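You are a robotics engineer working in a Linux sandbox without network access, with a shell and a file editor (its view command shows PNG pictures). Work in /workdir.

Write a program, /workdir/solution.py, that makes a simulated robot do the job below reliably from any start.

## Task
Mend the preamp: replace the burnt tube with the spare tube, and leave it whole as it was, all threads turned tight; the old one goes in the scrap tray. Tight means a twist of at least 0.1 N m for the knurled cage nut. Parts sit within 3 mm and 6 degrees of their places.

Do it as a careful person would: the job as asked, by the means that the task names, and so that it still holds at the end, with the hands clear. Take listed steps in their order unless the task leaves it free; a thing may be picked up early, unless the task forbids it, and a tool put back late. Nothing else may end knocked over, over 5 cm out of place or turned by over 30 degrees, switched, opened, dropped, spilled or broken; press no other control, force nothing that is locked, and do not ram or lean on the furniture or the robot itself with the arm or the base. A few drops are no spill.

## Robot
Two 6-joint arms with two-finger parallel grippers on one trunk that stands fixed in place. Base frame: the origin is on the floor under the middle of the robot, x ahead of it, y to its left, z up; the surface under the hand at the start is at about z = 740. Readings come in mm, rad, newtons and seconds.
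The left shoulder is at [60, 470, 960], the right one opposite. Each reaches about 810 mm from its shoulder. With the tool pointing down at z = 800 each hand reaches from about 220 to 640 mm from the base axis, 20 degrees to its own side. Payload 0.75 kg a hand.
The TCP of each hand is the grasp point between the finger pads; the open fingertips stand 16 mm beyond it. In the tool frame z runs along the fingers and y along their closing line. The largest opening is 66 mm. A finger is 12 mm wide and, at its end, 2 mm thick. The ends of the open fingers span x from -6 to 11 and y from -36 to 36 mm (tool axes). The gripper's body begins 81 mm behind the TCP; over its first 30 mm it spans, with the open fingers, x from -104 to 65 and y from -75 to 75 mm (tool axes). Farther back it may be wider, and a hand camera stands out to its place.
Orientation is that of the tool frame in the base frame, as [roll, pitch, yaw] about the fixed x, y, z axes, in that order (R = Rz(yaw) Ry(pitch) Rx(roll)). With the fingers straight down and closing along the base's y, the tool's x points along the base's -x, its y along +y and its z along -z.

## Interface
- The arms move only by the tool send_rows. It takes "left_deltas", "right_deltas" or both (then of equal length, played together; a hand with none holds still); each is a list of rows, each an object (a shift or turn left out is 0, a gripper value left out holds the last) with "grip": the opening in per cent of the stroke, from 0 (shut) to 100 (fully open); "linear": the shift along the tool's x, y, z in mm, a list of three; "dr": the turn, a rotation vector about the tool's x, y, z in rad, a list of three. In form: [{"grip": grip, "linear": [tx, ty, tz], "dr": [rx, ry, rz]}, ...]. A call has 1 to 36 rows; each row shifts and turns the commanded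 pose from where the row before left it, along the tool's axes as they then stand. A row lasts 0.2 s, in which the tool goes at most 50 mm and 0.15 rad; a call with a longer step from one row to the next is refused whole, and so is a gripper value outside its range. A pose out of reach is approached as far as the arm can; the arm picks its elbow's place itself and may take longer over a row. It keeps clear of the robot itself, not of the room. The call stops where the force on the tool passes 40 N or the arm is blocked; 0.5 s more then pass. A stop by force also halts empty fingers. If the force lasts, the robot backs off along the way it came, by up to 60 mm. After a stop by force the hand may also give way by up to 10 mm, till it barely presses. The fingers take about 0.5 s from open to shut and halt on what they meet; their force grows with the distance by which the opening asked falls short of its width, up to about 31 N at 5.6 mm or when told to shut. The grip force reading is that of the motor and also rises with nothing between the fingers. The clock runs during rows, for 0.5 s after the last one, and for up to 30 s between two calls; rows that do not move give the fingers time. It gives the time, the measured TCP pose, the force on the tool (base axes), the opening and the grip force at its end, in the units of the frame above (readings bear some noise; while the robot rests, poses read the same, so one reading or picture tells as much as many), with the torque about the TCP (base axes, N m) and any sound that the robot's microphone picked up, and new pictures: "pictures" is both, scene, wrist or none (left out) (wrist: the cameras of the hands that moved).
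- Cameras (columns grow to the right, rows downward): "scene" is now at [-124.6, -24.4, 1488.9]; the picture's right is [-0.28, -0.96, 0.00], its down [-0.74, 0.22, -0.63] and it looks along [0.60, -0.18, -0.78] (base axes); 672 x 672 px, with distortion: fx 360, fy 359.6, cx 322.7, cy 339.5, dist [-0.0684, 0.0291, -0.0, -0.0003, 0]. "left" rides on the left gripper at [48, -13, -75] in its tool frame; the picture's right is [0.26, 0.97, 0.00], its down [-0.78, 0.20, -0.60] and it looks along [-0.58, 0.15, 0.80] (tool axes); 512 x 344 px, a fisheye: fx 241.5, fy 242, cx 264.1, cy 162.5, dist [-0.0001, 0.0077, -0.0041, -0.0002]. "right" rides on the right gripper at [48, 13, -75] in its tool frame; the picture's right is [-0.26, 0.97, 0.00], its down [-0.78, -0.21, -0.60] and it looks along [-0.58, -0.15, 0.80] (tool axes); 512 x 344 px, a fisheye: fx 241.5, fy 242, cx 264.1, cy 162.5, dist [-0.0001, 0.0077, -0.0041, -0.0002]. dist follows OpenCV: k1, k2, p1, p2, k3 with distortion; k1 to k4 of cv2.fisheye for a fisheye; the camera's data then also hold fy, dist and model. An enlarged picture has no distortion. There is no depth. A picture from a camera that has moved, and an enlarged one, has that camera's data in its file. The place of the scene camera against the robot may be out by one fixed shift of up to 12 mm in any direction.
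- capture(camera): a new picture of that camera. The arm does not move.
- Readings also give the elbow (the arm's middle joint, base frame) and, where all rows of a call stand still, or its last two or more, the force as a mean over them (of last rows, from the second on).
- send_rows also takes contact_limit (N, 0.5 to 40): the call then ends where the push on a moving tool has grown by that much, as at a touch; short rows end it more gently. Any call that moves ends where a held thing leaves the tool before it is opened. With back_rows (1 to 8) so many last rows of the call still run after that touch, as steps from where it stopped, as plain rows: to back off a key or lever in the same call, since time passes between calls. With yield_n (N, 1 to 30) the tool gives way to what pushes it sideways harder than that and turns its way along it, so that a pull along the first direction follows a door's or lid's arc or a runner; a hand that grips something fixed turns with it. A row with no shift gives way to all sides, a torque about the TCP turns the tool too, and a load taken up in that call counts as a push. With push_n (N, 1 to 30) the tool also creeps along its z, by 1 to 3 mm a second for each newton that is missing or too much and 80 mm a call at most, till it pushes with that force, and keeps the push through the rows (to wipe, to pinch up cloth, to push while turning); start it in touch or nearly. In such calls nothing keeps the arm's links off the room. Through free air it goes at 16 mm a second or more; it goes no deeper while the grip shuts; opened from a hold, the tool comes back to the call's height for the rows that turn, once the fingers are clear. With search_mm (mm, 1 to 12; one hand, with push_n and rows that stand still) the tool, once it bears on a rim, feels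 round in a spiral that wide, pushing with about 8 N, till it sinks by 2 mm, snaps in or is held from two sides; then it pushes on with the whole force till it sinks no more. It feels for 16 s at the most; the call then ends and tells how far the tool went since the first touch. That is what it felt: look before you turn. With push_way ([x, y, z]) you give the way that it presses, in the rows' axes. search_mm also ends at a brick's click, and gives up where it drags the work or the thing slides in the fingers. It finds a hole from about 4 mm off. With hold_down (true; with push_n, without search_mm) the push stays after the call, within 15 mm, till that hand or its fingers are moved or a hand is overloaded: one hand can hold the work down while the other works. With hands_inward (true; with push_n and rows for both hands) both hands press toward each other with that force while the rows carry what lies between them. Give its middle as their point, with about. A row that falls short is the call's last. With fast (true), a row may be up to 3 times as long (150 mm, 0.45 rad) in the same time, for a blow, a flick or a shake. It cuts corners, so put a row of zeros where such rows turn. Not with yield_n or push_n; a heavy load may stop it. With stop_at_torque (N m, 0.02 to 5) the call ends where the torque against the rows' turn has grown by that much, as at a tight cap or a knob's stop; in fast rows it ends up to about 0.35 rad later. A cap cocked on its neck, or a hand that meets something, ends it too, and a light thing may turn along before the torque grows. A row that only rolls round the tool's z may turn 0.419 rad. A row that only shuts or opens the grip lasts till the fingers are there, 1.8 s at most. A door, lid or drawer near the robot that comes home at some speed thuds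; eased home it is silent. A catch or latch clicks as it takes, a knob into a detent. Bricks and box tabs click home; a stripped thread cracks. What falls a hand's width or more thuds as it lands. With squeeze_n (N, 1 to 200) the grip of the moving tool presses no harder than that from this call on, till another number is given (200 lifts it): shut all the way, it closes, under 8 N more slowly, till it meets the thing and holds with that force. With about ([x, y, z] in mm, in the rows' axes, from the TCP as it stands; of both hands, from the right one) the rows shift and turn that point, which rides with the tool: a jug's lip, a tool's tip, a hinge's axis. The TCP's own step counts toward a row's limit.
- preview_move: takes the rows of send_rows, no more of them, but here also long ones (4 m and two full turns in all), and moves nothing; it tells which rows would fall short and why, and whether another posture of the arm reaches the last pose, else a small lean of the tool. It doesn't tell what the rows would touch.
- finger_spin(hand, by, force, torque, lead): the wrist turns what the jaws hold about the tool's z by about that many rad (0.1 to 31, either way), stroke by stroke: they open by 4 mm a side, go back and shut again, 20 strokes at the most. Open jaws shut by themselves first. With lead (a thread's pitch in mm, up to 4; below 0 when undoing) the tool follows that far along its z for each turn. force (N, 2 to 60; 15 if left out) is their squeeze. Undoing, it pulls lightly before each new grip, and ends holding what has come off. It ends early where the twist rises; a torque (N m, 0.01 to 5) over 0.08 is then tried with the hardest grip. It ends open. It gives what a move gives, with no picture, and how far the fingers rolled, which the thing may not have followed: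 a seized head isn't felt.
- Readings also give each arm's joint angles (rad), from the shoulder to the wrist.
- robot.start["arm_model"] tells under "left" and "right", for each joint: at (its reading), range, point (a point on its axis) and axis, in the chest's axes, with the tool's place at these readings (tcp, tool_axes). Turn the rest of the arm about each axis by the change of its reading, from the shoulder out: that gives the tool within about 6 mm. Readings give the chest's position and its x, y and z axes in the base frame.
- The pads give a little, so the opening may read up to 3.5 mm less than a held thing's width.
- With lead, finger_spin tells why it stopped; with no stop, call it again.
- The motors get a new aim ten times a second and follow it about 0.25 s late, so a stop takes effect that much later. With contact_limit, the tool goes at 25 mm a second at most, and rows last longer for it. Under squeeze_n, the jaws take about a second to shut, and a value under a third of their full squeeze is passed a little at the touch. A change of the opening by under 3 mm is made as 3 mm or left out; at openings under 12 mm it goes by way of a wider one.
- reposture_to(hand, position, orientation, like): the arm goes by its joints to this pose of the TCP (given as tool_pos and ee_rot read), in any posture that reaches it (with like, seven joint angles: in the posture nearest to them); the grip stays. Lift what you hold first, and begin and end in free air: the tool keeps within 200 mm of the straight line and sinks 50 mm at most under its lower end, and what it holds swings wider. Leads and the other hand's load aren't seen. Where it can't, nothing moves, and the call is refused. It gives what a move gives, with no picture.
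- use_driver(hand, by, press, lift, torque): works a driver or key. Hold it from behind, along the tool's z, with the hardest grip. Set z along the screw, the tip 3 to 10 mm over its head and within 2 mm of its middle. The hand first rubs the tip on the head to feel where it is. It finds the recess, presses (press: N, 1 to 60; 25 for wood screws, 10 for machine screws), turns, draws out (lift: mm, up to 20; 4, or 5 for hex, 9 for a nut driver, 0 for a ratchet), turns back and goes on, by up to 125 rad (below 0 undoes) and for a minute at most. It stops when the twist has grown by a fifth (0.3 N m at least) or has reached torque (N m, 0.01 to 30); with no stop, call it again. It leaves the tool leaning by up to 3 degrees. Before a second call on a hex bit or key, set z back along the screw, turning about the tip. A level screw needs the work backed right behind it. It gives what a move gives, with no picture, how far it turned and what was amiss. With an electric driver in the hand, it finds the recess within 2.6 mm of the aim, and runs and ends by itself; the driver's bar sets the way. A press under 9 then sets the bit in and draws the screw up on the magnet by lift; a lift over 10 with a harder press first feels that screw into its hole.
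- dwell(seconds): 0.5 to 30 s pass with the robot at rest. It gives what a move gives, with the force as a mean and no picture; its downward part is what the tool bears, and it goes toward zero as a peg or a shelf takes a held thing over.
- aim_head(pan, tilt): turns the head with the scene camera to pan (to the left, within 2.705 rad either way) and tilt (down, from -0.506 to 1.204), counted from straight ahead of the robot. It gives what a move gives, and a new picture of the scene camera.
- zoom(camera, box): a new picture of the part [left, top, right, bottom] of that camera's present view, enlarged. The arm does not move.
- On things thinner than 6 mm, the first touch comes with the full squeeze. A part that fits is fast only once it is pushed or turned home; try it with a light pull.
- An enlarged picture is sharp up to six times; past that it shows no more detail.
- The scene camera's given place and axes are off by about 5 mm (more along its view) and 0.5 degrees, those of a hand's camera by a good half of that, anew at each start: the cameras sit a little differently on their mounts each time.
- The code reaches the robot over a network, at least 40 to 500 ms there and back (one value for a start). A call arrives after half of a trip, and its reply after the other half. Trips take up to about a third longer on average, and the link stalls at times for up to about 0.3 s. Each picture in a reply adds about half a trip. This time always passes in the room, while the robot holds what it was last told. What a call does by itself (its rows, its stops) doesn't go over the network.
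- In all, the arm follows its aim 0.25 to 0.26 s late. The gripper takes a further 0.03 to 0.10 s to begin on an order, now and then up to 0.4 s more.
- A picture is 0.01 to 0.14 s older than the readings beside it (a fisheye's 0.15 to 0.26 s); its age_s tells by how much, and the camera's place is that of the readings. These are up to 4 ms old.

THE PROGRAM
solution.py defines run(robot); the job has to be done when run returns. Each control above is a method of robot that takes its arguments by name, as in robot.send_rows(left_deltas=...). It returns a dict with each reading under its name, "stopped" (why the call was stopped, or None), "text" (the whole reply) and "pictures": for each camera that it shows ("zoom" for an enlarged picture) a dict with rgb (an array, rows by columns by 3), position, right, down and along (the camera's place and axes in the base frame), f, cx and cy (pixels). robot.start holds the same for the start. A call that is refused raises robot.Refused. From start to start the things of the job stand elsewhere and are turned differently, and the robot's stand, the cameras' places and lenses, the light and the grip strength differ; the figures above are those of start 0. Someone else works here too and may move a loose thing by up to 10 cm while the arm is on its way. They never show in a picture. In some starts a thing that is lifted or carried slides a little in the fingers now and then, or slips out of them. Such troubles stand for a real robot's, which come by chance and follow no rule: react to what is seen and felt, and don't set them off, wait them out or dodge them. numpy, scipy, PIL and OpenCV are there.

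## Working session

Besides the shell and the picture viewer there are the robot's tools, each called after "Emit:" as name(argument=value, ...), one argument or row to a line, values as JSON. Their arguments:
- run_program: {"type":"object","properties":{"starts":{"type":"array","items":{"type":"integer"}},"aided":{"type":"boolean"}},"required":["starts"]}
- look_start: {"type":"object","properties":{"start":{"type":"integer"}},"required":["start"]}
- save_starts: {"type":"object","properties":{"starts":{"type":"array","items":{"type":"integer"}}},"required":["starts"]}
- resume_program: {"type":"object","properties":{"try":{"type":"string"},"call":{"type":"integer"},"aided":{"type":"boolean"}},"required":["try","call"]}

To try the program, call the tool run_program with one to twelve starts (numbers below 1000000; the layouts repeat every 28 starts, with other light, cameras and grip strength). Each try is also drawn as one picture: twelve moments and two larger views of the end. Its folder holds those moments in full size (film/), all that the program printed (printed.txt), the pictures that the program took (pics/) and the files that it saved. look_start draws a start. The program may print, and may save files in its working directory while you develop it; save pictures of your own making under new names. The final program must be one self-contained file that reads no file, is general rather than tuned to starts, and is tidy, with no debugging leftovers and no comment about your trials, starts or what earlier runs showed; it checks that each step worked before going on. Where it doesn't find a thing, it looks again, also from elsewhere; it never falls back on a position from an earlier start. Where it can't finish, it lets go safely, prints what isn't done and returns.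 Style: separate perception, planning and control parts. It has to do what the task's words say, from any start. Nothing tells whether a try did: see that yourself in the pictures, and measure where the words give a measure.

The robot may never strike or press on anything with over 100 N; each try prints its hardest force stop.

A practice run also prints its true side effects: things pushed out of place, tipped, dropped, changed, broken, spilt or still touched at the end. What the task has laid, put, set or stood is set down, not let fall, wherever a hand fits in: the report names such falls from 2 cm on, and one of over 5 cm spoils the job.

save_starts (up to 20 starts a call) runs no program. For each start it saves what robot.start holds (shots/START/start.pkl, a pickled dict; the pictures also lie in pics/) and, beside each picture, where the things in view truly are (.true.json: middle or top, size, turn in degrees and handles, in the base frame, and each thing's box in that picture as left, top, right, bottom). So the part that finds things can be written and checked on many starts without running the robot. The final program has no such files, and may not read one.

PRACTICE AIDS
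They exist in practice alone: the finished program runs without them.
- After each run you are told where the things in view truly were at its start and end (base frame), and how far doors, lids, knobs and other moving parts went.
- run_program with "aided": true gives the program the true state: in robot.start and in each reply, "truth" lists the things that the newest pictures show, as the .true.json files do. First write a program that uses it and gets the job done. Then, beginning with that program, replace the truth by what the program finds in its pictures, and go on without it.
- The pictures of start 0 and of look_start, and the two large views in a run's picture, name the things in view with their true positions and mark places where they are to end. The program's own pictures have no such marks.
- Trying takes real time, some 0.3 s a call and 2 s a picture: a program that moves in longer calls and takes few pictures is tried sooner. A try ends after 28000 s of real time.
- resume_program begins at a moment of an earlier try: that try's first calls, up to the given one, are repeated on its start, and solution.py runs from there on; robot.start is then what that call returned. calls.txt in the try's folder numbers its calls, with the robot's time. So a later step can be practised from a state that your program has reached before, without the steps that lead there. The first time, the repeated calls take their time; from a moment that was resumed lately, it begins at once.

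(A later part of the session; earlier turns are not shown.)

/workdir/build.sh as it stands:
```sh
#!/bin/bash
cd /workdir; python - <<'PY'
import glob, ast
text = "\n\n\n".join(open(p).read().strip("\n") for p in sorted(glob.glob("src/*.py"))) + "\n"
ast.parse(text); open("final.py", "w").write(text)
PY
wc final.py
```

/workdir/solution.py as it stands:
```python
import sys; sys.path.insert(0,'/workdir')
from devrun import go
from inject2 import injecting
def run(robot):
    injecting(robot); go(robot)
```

```bash
cd /workdir && cat src/bd_fallen.py src/be_bench.py
```

```text
# ======================================================================
# Perception: a part that has fallen and may lie in any way
# ======================================================================

FALL_RANGE, VOXEL = 170.0, 4.0


class Sighting(Shades):
    """A picture, out by slack mm, with the bodies known to stand in it; covers spoil all that is in line with them."""

    def __init__(self, view, covers, bodies, slack):
        super().__init__(view, covers)
        self.others, self.slack = [*covers, *bodies], slack
        depth = np.minimum(cast(view.eye, self.rays, bodies)[0], 5000).reshape(self.pixels.shape[:2])
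        self.depth = cv2.resize(depth.astype(np.float32), (view.width, view.height), interpolation=cv2.INTER_NEAREST)

    def in_front(self, shade, points):
        """The shade where the points show, and one half where they are hidden."""
        depth = self.view.sample(self.view.project(points), self.depth)
        return np.where(np.linalg.norm(points - self.view.eye, axis=-1) < depth, self.at(shade, points), 0.5)


def colour_cores(part, sightings, point, count=3):
    """Middles and long axes that a nut or the bar may have round a point, where all pictures show its colour."""
    lines = [np.arange(low, high, VOXEL) for low, high in (*square(pose(point), FALL_RANGE), (TABLE + 3, TABLE + 175))]
    grid = np.stack(np.meshgrid(*lines, indexing="ij"), -1)
    columns = grid.reshape(-1, len(lines[2]), 3)
    scores = np.prod([sighting.in_front(part.shade, columns) for sighting in sightings], axis=0).reshape(grid.shape[:3])
    half, random = part.extent.high[1] - 3, np.random.default_rng(0)
    first, second = random.choice(grid.reshape(-1, 3)[np.argsort(-scores, axis=None)[:1500]], (2, 40000))
    axes = unit(second - first + random.normal(0, 1, first.shape))
    middles = first + axes * random.uniform(-half, half, (len(first), 1))
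    cores = middles[:, None] + np.linspace(-half, half, 15)[:, None] * axes[:, None]
    merits = map_coordinates(scores, np.moveaxis((cores - grid[0, 0, 0]) / VOXEL, -1, 0), order=1).mean(1)
    for _ in range(count):
        if merits.max() > 0.6 * 0.5 ** len(sightings):
            yield middles[merits.argmax()], axes[merits.argmax()]
        merits[np.linalg.norm(middles - middles[merits.argmax()], axis=1) < 14] = 0


def colour_guesses(part, sightings, point):
    """Poses of a nut or the bar round a point: where all pictures show its colour, or the last one on the table."""
    (_, spot), = sightings[-1].matches(part.marks, square(pose(point), FALL_RANGE), yaws_of(part, 4 * DEG), count=1)
    frames = []
    for middle, axis in ((carry(spot, 7 * Z), spot[:3, 1]), *colour_cores(part, sightings, point)):
        if isinstance(part, Nut):
            tilts = (0.6, np.pi / 2) if middle[2] > TABLE + 25 else (np.pi / 2,)
            turns = [rot(Z * yaw) @ rot(Y * tilt) for yaw in angles(8) for tilt in tilts] + [np.eye(3)]
        else:
            level = unit(np.cross(axis, Z))
            turns = [np.c_[level, axis, np.cross(level, axis)] @ rot(Y * tilt)
                     for tilt in np.linspace(-1, 1, 5) * np.pi / 2]
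        frames += [pose(middle, turn) @ pose(-part.centre) for turn in turns]
    return frames


def seat_guesses(part, seat):
    """Poses in which the cage or a tube may have come to rest on its seat or over it."""
    if isinstance(part, Cage):
        return [twist_pose(np.r_[Z * lift, seat[:3, :3] @ (pitch, roll, 0)], carry(seat, CAGE_TOP * Z)) @ seat
                for lift in (0, 10, 22) for pitch in (-0.08, 0, 0.08) for roll in (-0.12, 0, 0.12)]
    leaning = [rot(Z * yaw) @ rot(Y * tilt) for yaw in angles(10) for tilt in (0.25, 0.5)]
    return [seat @ pose(4 * Z, turn) for turn in (np.eye(3), *leaning)]


def deck_guesses(tube, sightings, preamp, things, count=3):
    """Poses of a tube that lies on the preamp's deck, where all pictures show something other than its colour."""
    area = (-60.0, 140.0), (-130.0, 130.0)
    grid = carry(preamp.frame, level_grid(area, DECK + 14, VOXEL))
    scores = np.prod([sighting.in_front("not teal", grid) for sighting in sightings], axis=0) ** (1 / len(sightings))
    for thing in things:
        for solid in thing.bulk:
            scores[solid.distance(carry(inv(thing.frame), grid)) < 3] = 0
    spots = np.array([flat(point, yaw) for point in lattice((-27, 105), (-98, 98), DECK, VOXEL) for yaw in angles(32)])
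    body = patch((-24, 28), (-9, 9), 0, 6) @ spots[:, :2, :3].transpose(0, 2, 1) + spots[:, None, :2, 3]
    merits = map_coordinates(scores, np.moveaxis((body - np.array(area)[:, 0]) / VOXEL, -1, 0), order=1).mean(1)
    frames = []
    for _ in range(count):
        spot = spots[merits.argmax()]
        frames += [preamp.frame @ spot @ flat(0 * Z, turn) @ tube.rest for turn in (0, np.pi)]
        merits[np.linalg.norm(spots[:, :2, 3] - spot[:2, 3], axis=1) < 20] = 0
    return frames


def fit_loose(part, frame, sightings, spread):
    """The pose near frame that suits the pictures, taken in turn, and how it lies on each."""
    doubt, fits = np.diag(np.square(spread)), []
    for sighting in sightings:
        view, bodies, middle = sighting.view, [(part.solids, frame)], carry(frame, part.centre)
        doubt = doubt + np.diag([sighting.slack ** 2] * 3 + [0] * 3)
        reach = 2 * np.sqrt(np.trace(doubt[:3, :3]) / 3) * view.focal[0] / norm(middle - view.eye)
        start = search_picture(view, bodies, sighting.others, middle, reach, stride=max(1.5, reach / 7))
        fits.append(fit_edges(view, bodies, sighting.others, middle, doubt, (6, 4, 3), start=start))
        if fits[-1].holds(0.3):
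            frame, doubt = fits[-1].motion @ frame, fits[-1].covariance
    return frame, fits


def pose_of_fallen(part, guesses, sightings, things, support):
    """The pose at rest that the pictures bear out best; None where fewer than two do, or the others deny it."""
    def merit(fits):
        return sum(fit.merit * fit.support for fit in fits)

    spread = np.r_[2, 2, 2, np.full(3, part.play)]
    rough = sorted((fit_loose(part, frame, sightings, spread) for frame in guesses), key=lambda each: -merit(each[1]))
    found = []
    for frame, _ in rough[:6]:
        frame = at_rest(part, fit_loose(part, frame, sightings, spread)[0], things, sightings[-1].view.eye)
        found.append((frame, [fit_loose(part, frame, [sighting], spread * [1, 1, 1, 0.01, 0.01, 0.01])[1][0]
                              for sighting in sightings]))
    frame, fits = max(found, key=lambda each: merit(each[1]))
    denied = (sum((fit.support - support + 0.05) * fit.count for fit in fits) < 0
              or isinstance(part, Tube) and any(fit.count > 40 and fit.support < 0.38 for fit in fits))
    return None if denied or sum(fit.holds(support, 20) for fit in fits) < 2 else frame


def at_rest(part, frame, things, eye):
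    """A nut's or the bar's pose, trued to lie flat or on its side, and on a surface, where it nearly does.

    With nothing to lean on it lies on the table, where the line of sight from eye takes it.
    """
    if not part.topples:
        return frame
    points, axis = carry(frame, part.surface), frame[:3, 2]
    on_table = isinstance(part, Nut) and frame[2, 3] < TABLE + 25 or all(
        solid.distance(carry(inv(thing.frame), points)).min() > 10 for thing in things for solid in thing.bulk)
    hinge = frame[:3, 1] if isinstance(part, Bar) else unit(np.cross(Z, axis))
    slant = wrap(np.arctan2(np.cross(Z, axis) @ hinge, axis[2]), np.pi / 2)
    if on_table or abs(slant) < 14 * DEG:
        frame = frame @ part.turned(-slant * hinge @ frame[:3, :3])
    if on_table:
        frame = frame @ part.turned(-np.arcsin(hinge[2]) * unit(np.cross(hinge, Z)) @ frame[:3, :3])
    height, sight = carry(frame, part.surface)[:, 2].min() - TABLE, frame[:3, 3] - eye
    if on_table:
        return shifted(frame, -height * sight / sight[2])
    gap = min(np.array([0, DECK, NUT_FOOT if isinstance(part, Nut) else 0]) - height, key=abs)
    return shifted(frame, Z * gap * (abs(gap) < 8))


def right_way_up(part, frame):
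    """Of a nut's or the bar's like poses, one with its top up (on edge: its x axis), turned as it last was."""
    if not part.topples:
        return frame
    up = 0 if isinstance(part, Bar) and abs(frame[2, 0]) > 0.7 else 2
    return max((frame @ part.turned(np.pi * axis) for axis in (0 * Z, X, Y, Z)),
               key=lambda each: 2 * np.sign(each[2, up]) + each[:3, 1] @ part.last[:3, 1])


# ======================================================================
# Perception: what is known of the bench, and the looks that keep it true
# ======================================================================

LIKELY = 0.82


class Bench:
    def __init__(self, link, hands):
        self.link, self.hands = link, hands
        self.preamp = Preamp("preamp")
        self.tubes = [Tube("tube", pose((0, y, TUBE_FOOT)), self.preamp) for y in SOCKET_YS]
        self.bar = Bar("clamp bar", pose(Z * BAR_FOOT), self.preamp)
        self.cage = Cage("cage", pose(Z * CAGE_FOOT), self.preamp)
        self.nuts = [Nut(name, pose((0, y, NUT_FOOT)), self.preamp)
                     for name, y in (("right nut", -POST_Y), ("left nut", POST_Y))]
        self.spare, self.tray, self.stand = Tube("spare tube"), Tray("scrap tray"), Stand("tube stand")
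        self.leaflet, self.trunk = Leaflet("leaflet"), Trunk("trunk", np.eye(4))
        self.movable = [self.tray, self.stand, self.cage, self.bar, *self.nuts, *self.tubes, self.spare]
        self.scene_fix, self.wide, self.free = np.eye(4), None, FreeTable()

    def things(self, *without):
        """All things whose place is known."""
        return [thing for thing in (self.preamp, self.leaflet, self.trunk, *self.movable)
                if thing.known and thing not in without]

    def obstacles(self, *without):
        return [thing for thing in self.things(*without) if thing.bearer not in self.hands]

    def bodies(self, *without):
        return [thing.body for thing in self.things(*without)]

    def assembly(self):
        return [self.preamp, *(thing for thing in self.movable if thing.bearer is self.preamp and not thing.askew)]

    def arms(self):
        return [body for hand in self.hands for body in hand.outline()]

    def covers(self, *without):
        """What may hide a thing on the table from the scene camera."""
        tall = [thing for thing in self.things(*without) if thing.corners[:, 2].max() > TABLE + 45]
        return [(thing.bulk, thing.frame) for thing in tall] + self.arms()

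    def scene_view(self, points=None):
        box = None if points is None else self.wide.box_round(points, 10, 112)
        if box is None:
            view = self.wide = View(self.link.call("capture", camera="scene")["pictures"]["scene"])
        else:
            view = View(self.link.call("zoom", camera="scene", box=box)["pictures"]["zoom"])
        view.frame = self.scene_fix @ view.frame
        return view

    def find_preamp(self):
        """Finds the preamp with the scene camera; its known size also tells that camera's height and tilt."""
        preamp, before, closed = self.preamp, self.preamp.place, self.cage.bearer is self.preamp
        arms = self.arms()
        shades = Shades(self.scene_view(), arms)
        for score, spot in shades.matches(preamp.closed_marks if closed else preamp.marks, BENCH, angles(60), cell=4):
            if score < 0.7:
                break
            preamp.lay(spot)
            view, parts = self.scene_view(preamp.corners), self.assembly()
            bodies, others = [part.body for part in parts], arms + [part.body for part in self.movable if part.askew]
            start = search_picture(view, bodies, others, preamp.middle, 30, (-0.03, 0, 0.03), stride=3)
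            fit = fit_edges(view, bodies, others, preamp.middle, (15, 15, 8, 0.009, 0.009, 0.06), (16, 10, 6, 4, 3),
                            start=start)
            if fit.holds(0.33, 100):
                seen = fit.motion @ preamp.frame
                preamp.lay(seen)
                self.scene_fix = preamp.frame @ inv(seen) @ self.scene_fix
                return True
        preamp.place = before
        return False

    def find_leaflet(self):
        shades = Shades(self.scene_view(), self.covers(self.leaflet))
        behind = square(self.preamp.frame @ pose(X * 230), 170)
        yaws = yaw_of(self.preamp.frame) + np.arange(-36, 37, 4) * DEG
        self.leaflet.lay(shades.matches(self.leaflet.marks, behind, yaws, cell=4, count=1)[0][1])

    def survey(self):
        """Checks with the scene camera that what lies on the table is still there, and looks for what is not."""
        shades = Shades(self.scene_view(), self.covers())
        for thing in self.movable:
            if thing.bearer is not None or thing.fallen:
                continue
            shades.cover(self.covers(thing))
            if thing.place is not None:
                yaws = yaw_of(thing.spot) + np.array([-6, 0, 6]) * DEG
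                if (shades.share_seen(thing.marks, thing.spot) < 0.85
                        or shades.matches(thing.marks, square(thing.spot, 9), yaws, count=1)[0][0] > LIKELY):
                    continue
            self.search(thing, shades, BENCH, self.scene_view)
        shades.cover(self.covers())
        self.free.update(shades, np.vstack([thing.corners for thing in self.obstacles(self.trunk, self.leaflet)]))

    def over_seat(self, part):
        """Tells whether a lost part was last known over its seat, or a tube anywhere over the deck round it."""
        return norm((part.last - self.preamp.frame @ part.seat)[:2, 3]) < (150 if isinstance(part, Tube) else 60)

    def sighting(self, view, part, covers, slack=1.5):
        things = self.things(part)
        alike = [(other.bulk, other.frame) for other in things if part.topples and other.shade == part.shade]
        return Sighting(view, [*covers, *alike], [other.body for other in things], slack)

    def hints(self, part):
        """Points of the table where the scene camera shows something of a part's colour."""
        shades = Shades(self.scene_view(), [(other.bulk, other.frame) for other in self.things(part)] + self.arms())
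        return [spot[:3, 3] for score, spot in shades.matches(part.marks, BENCH, yaws_of(part), count=2)
                if score > 0.72]

    def find_fallen(self, part, sightings, point, support=0.55):
        """Works out from several pictures how a fallen part lies round a point; tells whether they show it."""
        seat = self.preamp.frame @ part.seat
        things = self.obstacles(part)
        guesses = colour_guesses(part, sightings, point) if part.topples else seat_guesses(part, seat)
        if isinstance(part, Tube):
            guesses += deck_guesses(part, sightings, self.preamp, things)
        frame = pose_of_fallen(part, guesses, sightings, things, support)
        if frame is None:
            return False
        part.bearer, part.doubt = self.preamp, 3.0
        part.fallen = part.askew = part.on_edge = False
        part.put(right_way_up(part, frame))
        level = part.frame[2, 2] > np.cos(4 * DEG)
        if isinstance(part, Nut) and level and norm((part.place - part.seat)[:3, 3]) < 5:
            part.place = shifted(part.seat, Z * THREAD)
        elif level and part.frame[2, 3] < TABLE + 2:
            part.lay(part.frame)
        else:
            part.askew, part.on_edge = True, isinstance(part, Bar) and part.frame[2, 0] > 0.7
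        return True

    def locate_askew(self, hand, part):
        """Measures with the hand's camera how a part lies askew; tells whether it may still be there."""
        self.bearings(hand)
        sighting = self.sighting(hand.close_view(part.corners, 2.5), part, [hand.fingers(2.5)])
        for spread in (1.5, 5):
            frame, (fit,) = fit_loose(part, part.frame, [sighting], np.r_[spread, spread, 1, np.full(3, part.play / 3)])
            if fit.holds(0.55, 16) or spread < 2 and fit.holds(0.35):
                part.put(at_rest(part, frame, self.obstacles(part), sighting.view.eye))
                return True
        return fit.count < 16

    def find_in_tray(self, hand, tube):
        """Tells whether the hand's camera shows the burnt tube lying within the tray's walls."""
        shades, floor = Shades(hand.view(), [hand.fingers(3)]), TABLE + TRAY_FLOOR
        (score, spot), = shades.matches(tube.burnt_marks, square(self.tray.spot, 75), yaws_of(tube), floor, count=1)
        if score < 0.65 or (np.abs((inv(self.tray.frame) @ spot)[:2, 3]) > (56, 38)).any():
            return False
        tube.lay(spot, floor)
        tube.hand_to(self.tray)
        return True

    def scan(self, hand, thing, point):
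        """Looks for a thing round a point of the table with a hand's camera."""
        covers = [(other.bulk, other.frame) for other in self.things(thing) if other.middle[2] > TABLE + 40]
        return self.search(thing, Shades(hand.view(), [*covers, hand.fingers(3)]), square(pose(point), 220),
                           hand.close_view)

    def search(self, thing, shades, area, close_view):
        """Lays the thing where the picture shows its marks and a close view best bears out its edges."""
        before, others = thing.place, self.things(thing)
        last, best = thing.last if before is None else before, (0.0, None)
        tall = [(other.bulk, other.frame) for other in others if other.middle[2] > TABLE + 40]

        def taken(spot):
            return any(type(other) is type(thing) and norm(other.middle[:2] - spot[:2, 3]) < 18 for other in others)

        for score, spot in shades.matches(thing.marks, area, yaws_of(thing), count=6):
            if score < LIKELY - 0.1 or taken(spot) or best[0] > 0.45:
                continue
            thing.lay(spot)
            view = close_view(thing.corners)
            close = Shades(view, tall, shades.table)
            spot = close.matches(thing.marks, square(spot, 14), yaws_of(thing, 6 * DEG), cell=2, count=1)[0][1]
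            spots = [spot, *(spot @ reversal for reversal in thing.reversals)]
            support, score = lay_by_picture(thing, spots, close, [other.body for other in others])
            borne_out = support > np.interp(score, (0.55, 0.62, 0.78), (1, 0.65, 0.4))
            if borne_out and support * score > best[0] and not taken(thing.spot):
                best = support * score, thing.spot
        if best[1] is None:
            thing.place = before
            return False
        reversed_ = thing.period == np.pi and last is not None and last[:3, 0] @ best[1][:3, 0] < 0
        thing.lay(best[1] @ flat(0 * Z, np.pi * reversed_))
        thing.doubt = 5.0
        return True

    def bearings(self, hand, view=None):
        """Lets the hand find itself against the preamp; tells whether it did."""
        parts = self.assembly()
        pivot = carry(self.preamp.frame, Z * 90)
        others = self.bodies(*parts)
        motion = hand.register(view or hand.view(), [part.body for part in parts], others, pivot,
                               (self.preamp.doubt, 10))
        if motion is not None:
            self.preamp.lay(motion @ self.preamp.frame)
            self.preamp.doubt = 0.2
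        return motion is not None

    def locate(self, hand, thing):
        """Measures with the hand's camera where a thing on the table lies; tells whether it is there.

        Less proof is asked of a thing that was denied here and has been found again since.
        """
        view, before, others = hand.close_view(thing.corners), thing.place, self.bodies(thing)
        shades = Shades(view, [hand.fingers(3)])
        if thing.doubt > 2:
            yaws = yaw_of(thing.spot) + (np.arange(-16, 17, 4) * DEG if thing.period else np.zeros(1))
            marked = ([] if thing is self.tray
                      else shades.matches(thing.marks, square(thing.spot, 24), yaws, cell=2, count=1))
            lay_by_picture(thing, [thing.spot, *(spot for _, spot in marked)], shades, [*others, hand.fingers(2.5)])
            thing.doubt = 8.0
        support = np.interp(shades.score(thing.marks, thing.spot), (0.5, 0.75),
                            (0.6 if thing.doubt > 2 else 0.45, 0.25))
        motion = hand.register(view, [thing.body], others, thing.middle, [thing.doubt], 16, 0,
                               support - 0.12 * thing.denials)
        thing.denials = min(thing.denials + 1, 3) if motion is None else 0
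        if motion is None:
            thing.place = before
            return False
        thing.lay(motion @ thing.spot)
        thing.doubt = 1.0
        return True

    def measure_hold(self, hand):
        """Measures how the held thing sits in the fingers, also after a long slide; tells whether that showed."""
        thing, axes = hand.held, np.kron(np.eye(2), hand.frame[:3, :3])
        view = hand.view() if isinstance(thing, (Bar, Cage)) else hand.close_view(thing.corners)
        others, pivot = [*self.bodies(thing), hand.fingers(1.5)], carry(hand.frame, PAD)

        def fitted(slide, x=0.0, z=0.0, pitch=0.0):
            spread = np.array([slide, 0.4, slide, 0.02, 0.03 * slide, 0.015])
            start = twist_pose(axes @ (x, 0, z, 0, pitch, 0), pivot)
            return fit_edges(view, [thing.body], others, pivot, axes @ np.diag(spread ** 2) @ axes.T,
                             (14, 10, 6, 4, 3), start=start)

        fit = fitted(thing.doubt)
        if not fit.holds(0.62, 16):
            starts = itertools.product((-7, 0, 7), (0, 6), (-0.2, 0, 0.2))
            slid = max((fitted(7, *start) for start in starts), key=lambda fit: fit.merit)
            fit = slid if slid.merit > 1.25 * fit.merit and slid.holds(0.55, 16) else fit
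        if fit.holds(0.45, 16):
            thing.put(fit.motion @ thing.frame)
            thing.doubt = 0.7
        return fit.holds(0.45, 16)

    def measure_seat(self, hand, part):
        """How far (mm, rad) a part that has been let go is from its seat; None where it does not show."""
        view, rest = hand.view(), [thing for thing in self.assembly() if thing is not part]
        others = [*self.bodies(*self.assembly()), hand.fingers(2.5)]
        pivot = carry(self.preamp.frame, Z * 90)
        motion = hand.register(view, [thing.body for thing in rest], [*others, (part.bulk, part.frame)], pivot,
                               [self.preamp.doubt])
        if motion is not None:
            self.preamp.lay(motion @ self.preamp.frame)
        others += [thing.body for thing in rest]
        fit = fit_edges(view, [part.body], others, part.middle, (1.5, 1.5, 4, 0.03, 0.03, 0.02), (14, 10, 6, 4, 3))
        return fit.twist if fit.holds(0.45, 16) else None

    def burnt_tube(self):
        """The tube whose dome has gone milky, or None where the picture leaves a doubt."""
        view = self.scene_view(np.vstack([tube.corners for tube in self.tubes]))
        mottles = [mottle(view, tube) for tube in self.tubes]
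        least, second = np.sort(mottles)[:2]
        return self.tubes[int(np.argmin(mottles))] if least < 0.6 * second else None
```

```bash
cd /workdir && cat src/c_kin.py src/d_hand.py
```

```text
# ======================================================================
# Planning: arm kinematics
# ======================================================================

JOINTS = [0, 1, 3, 4, 5, 6]
HAND_LENGTH = 200.0
USUAL_POSTURE = np.array([0, 0.6, 1.3, 0, 1.2, 0])
ELBOW_LEAST, ELBOW_EASY = 0.70, 0.76


class Kinematics:
    """The six moving joints of one arm, in the base frame."""

    def __init__(self, model, chest):
        self.zero = np.array(model["at"])[JOINTS]
        self.limits = np.array(model["range"])[JOINTS]
        self.points = carry(chest, np.array(model["point"])[JOINTS])
        self.axes = unit(np.array(model["axis"])[JOINTS]) @ chest[:3, :3].T
        self.tool = chest @ pose(model["tcp"], from_axes(model["tool_axes"]))
        _, points, axes = self.chain(np.zeros(6))
        upper = points[2] - points[1]
        self.shoulder, self.mirror = points[1], np.where(np.abs(axes[:, 2]) > 0.5, np.sign(axes[:, 2]), 1)
        self.upper, self.crook, self.fore = norm(upper), np.arctan2(upper[0], upper[2]), norm(points[4] - points[2])

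    def chain(self, joints):
        """The tool's pose, and each joint's point and axis."""
        turns = Rotation.from_rotvec(self.axes * (joints - self.zero)[:, None]).as_matrix()
        frame, points, axes = np.eye(4), [], []
        for turn, point, axis in zip(turns, self.points, self.axes):
            points.append(carry(frame, point))
            axes.append(frame[:3, :3] @ axis)
            frame = frame @ pose(point - turn @ point, turn)
        return frame @ self.tool, np.array(points), np.array(axes)

    def forward(self, joints):
        return self.chain(joints)[0]

    def jacobian(self, joints):
        tool, points, axes = self.chain(joints)
        return np.vstack([np.cross(axes, tool[:3, 3] - points).T, axes.T])

    def postures(self, frames):
        """The joints for many tool poses at once, elbow up; a pose out of reach gets a straight elbow."""
        wrist = frames[:, :3, 3] - HAND_LENGTH * frames[:, :3, 2] - self.shoulder
        heading = np.arctan2(wrist[:, 1], wrist[:, 0])
        cosine = ((wrist ** 2).sum(1) - self.upper ** 2 - self.fore ** 2) / (2 * self.upper * self.fore)
        bend = np.arccos(np.clip(cosine, -1, 1))
        slant = np.arctan2(np.hypot(wrist[:, 0], wrist[:, 1]), wrist[:, 2])
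        slant -= np.arctan2(self.fore * np.sin(bend), self.upper + self.fore * np.cos(bend))
        forearm = Rotation.from_euler("ZY", np.c_[heading, slant + bend]).as_matrix()
        hand = forearm.transpose(0, 2, 1) @ frames[:, :3, :3]
        return self.mirror * np.c_[heading, slant - self.crook, bend + self.crook,
                                   np.arctan2(hand[:, 1, 2], hand[:, 0, 2]), np.arccos(np.clip(hand[:, 2, 2], -1, 1)),
                                   np.arctan2(hand[:, 2, 1], -hand[:, 2, 0])]

    def skeletons(self, postures):
        """The elbows, wrists and tool poses of many postures at once."""
        heading, slant, bend, *hand = (self.mirror * postures).T
        upper = Rotation.from_euler("ZY", np.c_[heading, slant + self.crook])
        forearm = Rotation.from_euler("ZY", np.c_[heading, slant + bend])
        elbows = self.shoulder + upper.apply(self.upper * Z)
        wrists = elbows + forearm.apply(self.fore * Z)
        frames = np.tile(np.eye(4), (len(postures), 1, 1))
        frames[:, :3, :3] = (forearm * Rotation.from_euler("ZYZ", np.transpose(hand))).as_matrix()
        frames[:, :3, 3] = wrists + HAND_LENGTH * frames[:, :3, 2]
        return elbows, wrists, frames

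    def inverse(self, goal, guess):
        """The joints for a tool pose near the guess, or None where there are none."""
        joints = np.array(guess, float)
        scale = np.array([1, 1, 1, 200, 200, 200.0])
        for _ in range(60):
            tool, points, axes = self.chain(joints)
            miss = twist_between(tool, goal) * scale
            if norm(miss) < 0.005:
                return joints
            slope = np.vstack([np.cross(axes, tool[:3, 3] - points).T, axes.T]) * scale[:, None]
            step = np.linalg.solve(slope.T @ slope + 4 * np.eye(6), slope.T @ miss)
            joints = joints + step * min(1.0, 0.4 / (np.abs(step).max() + 1e-9))
            joints[2] = max(joints[2], 0.03)
        return None


class ArmModel:
    """Where the tool truly is at given motor angles: a Kalman filter on the arm's errors.

    The state holds joint offsets, sag under gravity, a shift of the arm's foot, a misfit of
    the tool on the wrist, and a local rest that fades as the arm moves.
    """

    OFFSETS, SAG, FOOT, WRIST, LOCAL = slice(0, 6), slice(6, 9), slice(9, 12), slice(12, 18), slice(18, 24)
    LOCAL_SPREAD = np.array([0.8, 0.8, 0.9, 0.004, 0.004, 0.003])

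    def __init__(self, kinematics):
        self.kinematics = kinematics
        self.state = np.zeros(24)
        self.state[self.SAG] = 0.002, 0.002, 0.01
        spread = np.r_[0.018, 0.015, 0.02, 0.04, 0.035, 0.04, 0.001, 0.002, 0.01, 10, 10, 2,
                       0.5, 0.5, 0.5, 0.005, 0.005, 0.005, self.LOCAL_SPREAD]
        self.covariance = np.diag(spread ** 2)

    def _bend(self, joints, state):
        tool, points, axes = self.kinematics.chain(joints)
        weights = ((points[1] + points[2]) / 2, 8.0), ((points[2] + points[4]) / 2, 8.0), (carry(tool, -120 * Z), 9.0)
        bend = state[self.OFFSETS].copy()
        for link, joint in enumerate((1, 2, 4)):
            moment = sum((middle - points[joint]) * weight for middle, weight in weights[link:]) / 1000
            bend[joint] += state[self.SAG][link] * (axes[joint][1] * moment[0] - axes[joint][0] * moment[1])
        return bend

    def tool(self, joints, state=None):
        state = self.state if state is None else state
        frame = self.kinematics.forward(joints + self._bend(joints, state)) @ twist_pose(state[self.WRIST], 0 * Z)
        return shifted(twist_pose(state[self.LOCAL], frame[:3, 3]) @ frame, state[self.FOOT])

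    def joints_for(self, goal):
        frame = shifted(goal, -self.state[self.FOOT])
        frame = twist_pose(-self.state[self.LOCAL], frame[:3, 3]) @ frame @ twist_pose(-self.state[self.WRIST], 0 * Z)
        joints = self.kinematics.inverse(frame, self.kinematics.postures(frame[None])[0])
        return None if joints is None else joints - self._bend(joints - self.state[self.OFFSETS], self.state)

    def postures(self, frames):
        """Rough motor angles for many tool poses."""
        postures = (self.kinematics.postures(shifted(frames, -self.state[self.FOOT]))
                    - self._bend(USUAL_POSTURE, self.state))
        postures[:, 5] = wrap(postures[:, 5])
        return postures

    def skeletons(self, postures):
        elbows, wrists, frames = self.kinematics.skeletons(postures + self._bend(USUAL_POSTURE, self.state))
        foot = self.state[self.FOOT]
        return elbows + foot, wrists + foot, shifted(frames, foot)

    def span(self, elbow):
        """Where the shoulder is, and how far the wrist is from it at this reading of the elbow."""
        points = self.kinematics.chain(np.array([0, 0, elbow + self.state[2], 0, 0, 0]))[1]
        return points[1] + self.state[self.FOOT] + self.state[self.LOCAL][:3], norm(points[4] - points[1])

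    def moved(self, distance):
        keep = np.exp(-distance / 120.0)
        self.state[self.LOCAL] *= keep
        self.covariance[self.LOCAL, :] *= keep
        self.covariance[:, self.LOCAL] *= keep
        self.covariance[self.LOCAL, self.LOCAL] += np.diag(self.LOCAL_SPREAD ** 2) * (1 - keep ** 2)

    def doubt(self, joints, pivot):
        """How the state moves the hand about pivot, and the covariance of that motion."""
        back = np.linalg.inv(self.tool(joints))
        columns = []
        for nudge in np.eye(24) * 1e-5:
            motion = self.tool(joints, self.state + nudge) @ back
            columns.append(np.r_[carry(motion, pivot) - pivot, rotvec(motion[:3, :3])] / 1e-5)
        slope = np.array(columns).T
        return slope, slope @ self.covariance @ slope.T

    def learn(self, slope, doubt, twist, covariance):
        gain = self.covariance @ slope.T @ np.linalg.inv(doubt)
        self.state += gain @ twist
        self.covariance -= gain @ (doubt - covariance) @ gain.T

# ======================================================================
# Control: one arm with its gripper and camera
# ======================================================================

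STROKE = 66.0
STIFFNESS = np.array([110.0, 120.0, 220.0, 42.0, 60.0, 14.0])
SELF_STEERING = {"push_n", "yield_n"}
STRETCH = np.array([0, -0.5, 1, 0, -0.5, 0])
ROLL = np.eye(6)[5]


class Link:
    """The line to the robot; it hands each reply's readings to both hands."""

    def __init__(self, robot):
        self.robot, self.reply, self.hands, self.moving, self.sounds = robot, robot.start, [], False, ""

    def call(self, control, **arguments):
        """Pictures are older than the readings beside them, so the arms come to rest before one is taken."""
        if self.moving and control in ("capture", "zoom"):
            self.call("dwell", seconds=0.5)
        self.moving = control in ("send_rows", "aim_head")
        try:
            reply = getattr(self.robot, control)(**arguments)
        except self.robot.Refused as refusal:
            raise Setback(f"the robot refused {control}: {refusal}") from refusal
        if "left_tool_pos" in reply:
            self.reply = reply
            self.sounds += "".join(line for line in reply["text"].splitlines() if line.startswith("heard"))
            for hand in self.hands:
                hand.read(reply)
        return reply


class Arm:
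    """Moves one soft arm. Each motor's aim is led ahead of its joint by what friction and load take."""

    def __init__(self, link, side):
        self.link, self.side, self.sign = link, side, 1 if side == "left" else -1
        start = link.reply
        chest = pose(start["chest position"], from_axes(start["chest axes"]))
        self.kinematics = Kinematics(link.robot.start["arm_model"][side], chest)
        self.model = ArmModel(self.kinematics)
        self.joints, self.held = None, None
        self.read(start)
        self.aim = self.felt_aim()
        link.hands.append(self)

    def read(self, reply):
        turn = Rotation.from_euler("xyz", reply[self.side + "_ee_rot"]).as_matrix()
        told = pose(reply[self.side + "_tool_pos"], turn)
        joints = np.array(reply[self.side + "_joint angles"], float)[JOINTS]
        scale = np.array([6, 6, 6, 900, 900, 900.0])
        slope = self.kinematics.jacobian(joints) * scale[:, None]
        miss = twist_between(self.kinematics.forward(joints), told) * scale
        joints += np.linalg.solve(slope.T @ slope + 1500.0 ** 2 * np.eye(6), slope.T @ miss)
        if self.joints is not None:
            self.model.moved(norm((joints - self.joints) * [500, 500, 330, 200, 200, 100]))
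        self.joints = joints
        self.opening = float(reply[self.side + "_grip_width"])
        self.squeeze = float(reply[self.side + "_grip_force"])
        self.force = np.array(reply[self.side + "_wrist_force"], float)
        self.torque = np.array(reply[self.side + "_ft_torque"], float)

    @property
    def frame(self):
        return self.model.tool(self.joints)

    @property
    def position(self):
        return self.frame[:3, 3]

    def miss(self, goal):
        return twist_between(self.frame, goal)

    def band(self, joints):
        """The leads at which each joint just moves backwards and forwards, with what the hand holds."""
        return self.friction(joints) + (self.lead_for(joints, self.held.weight * Z) if self.held else 0)

    def friction(self, joints):
        points = self.kinematics.chain(joints)[1]
        reach = norm((points[4] - points[1])[:2])
        return np.array([[-3.5, -14 - 0.062 * reach, -12.5, -2.5, -5.5, -4], [2.5, -2.5, 2.5, 3.5, 3.5, 4]]) / 1000

    def felt_aim(self):
        """The motors' aim as their torques tell it."""
        _, points, axes = self.kinematics.chain(self.joints)
        torques = np.r_[(np.cross(points[4] - points[:3], self.force) * axes[:3]).sum(1) / 1000,
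                        axes[3:] @ self.torque]
        return self.joints + self.friction(self.joints).mean(0) - (torques - [0, 0.7, 0.2, 0, 0, 0]) / STIFFNESS

    def within_reach(self, goal, elbow=ELBOW_LEAST):
        """The goal, leaned about the grasp point as far as is needed to keep the elbow bent."""
        shoulder, span = self.model.span(elbow)
        for _ in range(6):
            arm = carry(goal, -HAND_LENGTH * Z) - shoulder
            axis = np.cross(goal[:3, 2], unit(arm))
            if norm(arm) < span + 0.01 or norm(axis) < 0.2:
                break
            goal = twist_pose(np.r_[0, 0, 0, axis * (norm(arm) - span) / HAND_LENGTH / (axis @ axis)],
                              goal[:3, 3]) @ goal
        return goal

    def solve(self, goal):
        """Motor angles that truly put the tool at goal, or None."""
        joints = self.model.joints_for(self.within_reach(goal))
        if joints is None:
            return None
        joints[5] = wrap(joints[5])
        limits = self.kinematics.limits
        return joints if ((joints > limits[:, 0] + 0.04) & (joints < limits[:, 1] - 0.04)).all() else None

    def rows(self, aims):
        """Rows through the aims, split where a step is too long for one."""
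        rows, before = [], self.aim
        for aim in aims:
            step = twist_between(self.kinematics.forward(before), self.kinematics.forward(aim))
            only_rolls = np.abs(aim - before)[:5].max() < 1e-9
            count = int(max(norm(step[:3]) / 46, norm(step[3:]) / (0.41 if only_rolls else 0.143))) + 1
            frames = [self.kinematics.forward(before + (aim - before) * part / count) for part in range(count + 1)]
            for first, second in zip(frames, frames[1:]):
                step = inv(first) @ second
                row = {"linear": step[:3, 3].tolist(), "dr": rotvec(step[:3, :3]).tolist()}
                rows.append({"dr": [0.0, 0.0, row["dr"][2]]} if only_rolls else row)
            before = aim
        return rows

    def send(self, rows, aim=None, **options):
        """Plays rows that end at aim; tells whether all of them ran."""
        whole = True
        for first in range(0, len(rows), 36):
            reply = self.link.call("send_rows", **{self.side + "_deltas": rows[first:first + 36]}, **options)
            if reply["stopped"] or "out of reach" in reply["text"]:
                whole = False
                break
        if not whole or SELF_STEERING & set(options):
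            self.aim = self.felt_aim()
        elif aim is not None:
            self.aim = aim
        if self.held and not self.feels(self.held):
            self.held.lose(fallen=True)
            name, self.held = self.held.name, None
            raise Setback(f"the {name} has slipped out of the fingers")
        return whole

    def feels(self, thing):
        return self.opening > thing.width - 5

    def drive(self, aims, rest=0, **options):
        return self.send(self.rows(aims) + [{}] * rest, aims[-1], **options)

    def lead_for(self, joints, force):
        """The further lead that makes the tool push with force."""
        return self.kinematics.jacobian(joints)[:3].T @ force / 1000 / STIFFNESS

    def follow(self, postures, push=None, rest=0, **options):
        """Takes the joints through the postures; with push (N) the tool is expected to touch something."""
        start, band = self.joints, self.band(self.joints)
        lead, before, aims = np.clip(self.aim - start, *band), start, []
        for joints in postures:
            way, band = joints - before, self.band(joints)
            lead = lead + np.clip(np.where(way > 0, band[1], band[0]) - lead, -30 * abs(way), 30 * abs(way))
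            aims.append(joints + lead + (0 if push is None else self.lead_for(joints, push)))
            before = joints
        whole = self.drive(aims, rest, **options)
        if whole and push is None:
            self.forgive_stretch()
            arrived = (np.abs(self.joints - start) > 0.004) & (np.abs(lead - band).min(0) < 0.001)
            self.aim = self.aim + np.where(arrived, 0.5, 0) * (self.joints + lead - self.aim)
            self.aim = np.clip(self.aim, self.joints + band[0] - 0.012, self.joints + band[1] + 0.012)
        return whole

    def forgive_stretch(self):
        """The robot solves a nearly stretched arm loosely; the elbow shows by how much."""
        lead, band = (self.aim - self.joints)[2], self.band(self.joints)[:, 2]
        self.aim = self.aim - STRETCH * (lead - np.clip(lead, *band))

    def line(self, goals, pace, start=None):
        """Postures along straight lines through the goals, at most pace mm apart."""
        postures = [self.joints if start is None else start]
        frame = self.model.tool(postures[0])
        for goal in goals:
            twist = twist_between(frame, goal)
            count = int(max(norm(twist[:3]) / pace, norm(twist[3:]) / min(0.12, pace / 150))) + 1
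            for part in (np.arange(count) + 1) / count:
                joints = self.solve(twist_pose(twist * part, frame[:3, 3]) @ frame)
                if joints is None or np.abs(joints - postures[-1]).max() > 1.0:
                    raise Setback(f"the {self.side} hand cannot reach {goal[:3, 3].round()}")
                postures.append(joints)
            frame = goal
        return postures[1:]

    def glide(self, *goals, pace=20.0, **options):
        return self.follow(self.line(goals, pace), **options)

    def lift(self, height, pace):
        """Raises the tool, and again where the joints have stuck."""
        above = shifted(self.frame, Z * height)
        for _ in range(3):
            self.glide(above, pace=pace)
            if self.miss(above)[2] < 0.4 * height:
                return
            self.relax()
        raise Setback(f"the {self.side} hand does not rise")

    def arc(self, start, end, pace):
        """Postures along a straight line in joint space."""
        frames = self.kinematics.skeletons(np.linspace(start, end, 13))[2]
        steps = np.array([twist_between(before, after) for before, after in zip(frames, frames[1:])])
        length = np.linalg.norm(steps[:, :3], axis=1).max() / pace
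        turn = np.linalg.norm(steps[:, 3:], axis=1).max() / min(0.125, pace / 240)
        return list(np.linspace(start, end, int(12 * max(length, turn)) + 2)[1:])

    def press(self, force, rest=1, steps=2):
        """Pushes with about this force (N) beyond the friction; tells how far the tool gave way along it."""
        start, band = self.position, self.band(self.joints)
        lead = self.lead_for(self.joints, force)
        slack = band.mean(0) + np.clip(8 * lead, *(band - band.mean(0)))
        self.drive([self.joints + slack + lead * (i + 1) / steps for i in range(steps)], rest)
        return float((self.position - start) @ unit(force))

    def feel_in(self):
        """Lets the held thing, which bears on a rim, feel round for the hole under a light push."""
        self.send([{}] * 3, push_n=3, search_mm=5, push_way=(-self.frame[2, :3]).tolist())

    def relax(self, *then, **options):
        """Aims at the middle of each joint's friction, where the arm neither pushes nor creeps, then plays rows."""
        aim = self.joints + self.band(self.joints).mean(0)
        return self.send(self.rows([aim]) + list(then), aim, **options)

    def correction(self, goal, point, tolerances):
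        """What is amiss, and the step of the fewest and finest joints that mends it (None when all is well)."""
        across, height, tilt = tolerances
        weights = across / np.array([across, across, height, tilt, tilt, tilt])
        here, goal = carry(self.frame, point), self.within_reach(goal)
        miss = np.r_[carry(goal, point) - here, self.miss(goal)[3:]] * weights
        slope = self.kinematics.jacobian(self.joints)
        slope[:3] += np.cross(slope[3:].T, here - self.position).T
        slope *= weights[:, None]
        choices = [[3, 4, 5], [0, 3, 4, 5], [0, 1, 3, 4, 5], [0, 2, 3, 4, 5], [0, 1, 2, 3, 4, 5]]
        stretched = self.joints[2] < ELBOW_LEAST - 0.08 and norm(miss[3:]) < 3 * across
        if max(norm(miss[:2]), abs(miss[2]), 0 if stretched else norm(miss[3:])) < across:
            return miss / weights, None
        for used in choices[:3] if stretched else choices:
            step = np.zeros(6)
            step[used] = np.linalg.solve(slope[:, used].T @ slope[:, used] + 9 * np.eye(len(used)),
                                         slope[:, used].T @ miss)
            if norm(miss - slope @ step) < 0.7 * across:
                break
        return miss / weights, step

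    def settle(self, goal, point=0 * Z, across=0.5, height=1.2, tilt=0.012, tries=7):
        """Brings a point of the tool to where goal has it; the last millimetres are the wrist's."""
        for attempt in range(tries + 1):
            lenience = 1 if attempt < tries - 1 else 3
            miss, step = self.correction(goal, point, (across, height * lenience, tilt * lenience))
            if step is None or attempt == tries:
                return miss
            start, band = self.joints, self.band(self.joints)
            moving = np.abs(step) > 0.0008
            lead = np.where(moving, np.where(step > 0, band[1], band[0]), band.mean(0))
            if self.drive([start + step * moving + lead], rest=1):
                self.forgive_stretch()
                self.aim = self.aim + np.where(moving, 0.6, 0) * np.clip(self.joints + lead - self.aim, -0.012, 0.012)

    @property
    def wrist(self):
        """The last joint's angle, counted anticlockwise as seen from behind the hand."""
        return self.sign * self.joints[5]

    def roll(self, angle, pace=0.41, push=0 * Z, **options):
        """Turns the last joint alone, all others relaxed but for the push."""
        relaxed = self.joints + self.band(self.joints).mean(0) + self.lead_for(self.joints, push)
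        count = int(abs(angle) / pace) + 1
        return self.drive([relaxed + ROLL * self.sign * angle * i / count for i in range(count + 1)], **options)

    def wind(self, angle):
        """Turns the last joint on by a small angle; tells the twist (N m) that it then meets."""
        self.drive([self.aim + ROLL * self.sign * angle], rest=2)
        return float(np.sign(angle) * self.torque @ self.kinematics.forward(self.joints)[:3, 2])


def grip_row(opening):
    return {"grip": float(np.clip(100 * opening / STROKE, 0, 100))}


class Hand(Arm):
    """An arm with its fingers and its camera."""

    def __init__(self, link, side):
        super().__init__(link, side)
        picture = link.call("capture", camera=side)["pictures"][side]
        self.lens = View(picture)
        self.mount = inv(self.kinematics.forward(self.joints)) @ self.lens.frame

    def grip(self, opening, rest=0, **options):
        return self.send([grip_row(opening)] + [{}] * rest, **options)

    def fingers(self, margin=1.5):
        return finger_solids(self.opening, margin=margin), self.frame

    def view(self, box=None, finest=np.inf):
        if box is None:
            view = View(self.link.call("capture", camera=self.side)["pictures"][self.side])
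        else:
            view = View(self.link.call("zoom", camera=self.side, box=list(box))["pictures"]["zoom"], finest)
        view.frame = self.frame @ self.mount
        return view

    def close_view(self, points, grain=4.0):
        """An enlarged picture of these points (grain pixels a mm at most), or the plain one where they fill it."""
        self.lens.frame = self.frame @ self.mount
        return self.view(self.lens.box_round(points, 24, 110), grain * norm(points.mean(0) - self.lens.eye))

    def find_mount(self, openings=(66, 24)):
        """Measures where the camera sits against the fingertips."""
        views = []
        for opening in openings:
            self.grip(opening, rest=1)
            views.append((self.view((150, 50, 380, 204)), self.opening))
        spread, supports = np.array([2.5, 2.5, 2.5, 0.005, 0.005, 0.005]), []
        doubt, pivot = np.diag(spread ** 2), self.mount[:3, 3].copy()
        for view, opening in views:
            view.frame = self.mount
            bodies = [(finger_solids(opening, BLACK), np.eye(4))]
            start = None if supports else search_picture(view, bodies, [], 12 * Z, 36)
            fit = fit_edges(view, bodies, [], pivot, doubt, (24, 14, 8, 5, 3), start=start)
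            supports.append(fit.support)
            if fit.holds(0.6):
                self.mount, doubt = inv(fit.motion) @ self.mount, fit.covariance
        return min(supports) >= 0.6

    def register(self, view, landmarks, others, pivot, slacks, least=40, widest=54, support=0.45):
        """Corrects the arm's model by where the landmarks show in its camera's view.

        slacks are how far they may have moved on the table (mm), tried in turn till they fit well. The
        result is their share of the correction, or None where the picture does not show them.
        """
        slope, arm_doubt = self.model.doubt(self.joints, pivot)
        others, best = [*others, self.fingers(2.5)], None
        for slack in slacks:
            own = np.diag(np.square([slack, slack, 0, 0, 0, min(slack / 50, 0.15)]))
            doubt = arm_doubt + own
            blur = view.focal[0] * np.sqrt(np.trace(doubt[:3, :3])) / norm(pivot - view.eye)
            rolls = (-0.07, -0.035, 0, 0.035, 0.07) if doubt[5, 5] > 0.02 ** 2 else (0,)
            start = (search_picture(view, landmarks, others, pivot, min(widest, 3 * blur), rolls)
                     if min(widest, blur) > 5 else None)
            fit = fit_edges(view, landmarks, others, pivot, doubt, (12, 8, 5, 3), start=start)
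            if best is None or fit.merit > 1.12 * best[0].merit:
                best = fit, own, doubt
            if fit.holds(0.6, least):
                break
        fit, own, doubt = best
        if not fit.holds(support, least):
            return None
        self.model.learn(slope, doubt, -fit.twist, fit.covariance)
        view.frame = self.frame @ self.mount
        return twist_pose(own @ np.linalg.solve(doubt, fit.twist), pivot)

    def outline(self):
        """Rough solids of the whole arm, for what it hides from the scene camera."""
        (elbow,), (wrist,), _ = self.model.skeletons(self.joints[None])
        bodies = [([Box((-35, 35), (-65, 65), (-80, 20), UNKNOWN), Box((-40, 70), (-85, 85), (-110, -65), UNKNOWN),
                    Box((-125, 45), (-45, 45), (-235, -88), UNKNOWN)], self.frame)]
        for start, end in ((self.kinematics.shoulder, elbow), (elbow, wrist)):
            turn = Rotation.align_vectors([unit(end - start)], [Z])[0].as_matrix()
            bodies.append(([Cylinder(0, 0, 55, (-40, norm(end - start) + 30), UNKNOWN)], pose(start, turn)))
        return bodies
```

```bash
cd /workdir && ./build.sh && cp final.py solution.py && rm -rf src_v11 && cp -r src src_v11 && python -m pyflakes solution.py 2>&1 | head; grep -n "open(\|pickle\|truth\|print(" solution.py
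```

```text
  2865  16709 141438 final.py
python3.13: No module named pyflakes
2842:                print(f"Setback while trying to {name}: {setback}.")
2857:                print(f"The {hand.side} hand is not clear: {setback}.")
2865:    print("Not done: " + "; ".join(left) + "." if left else "The preamp is mended.")
```

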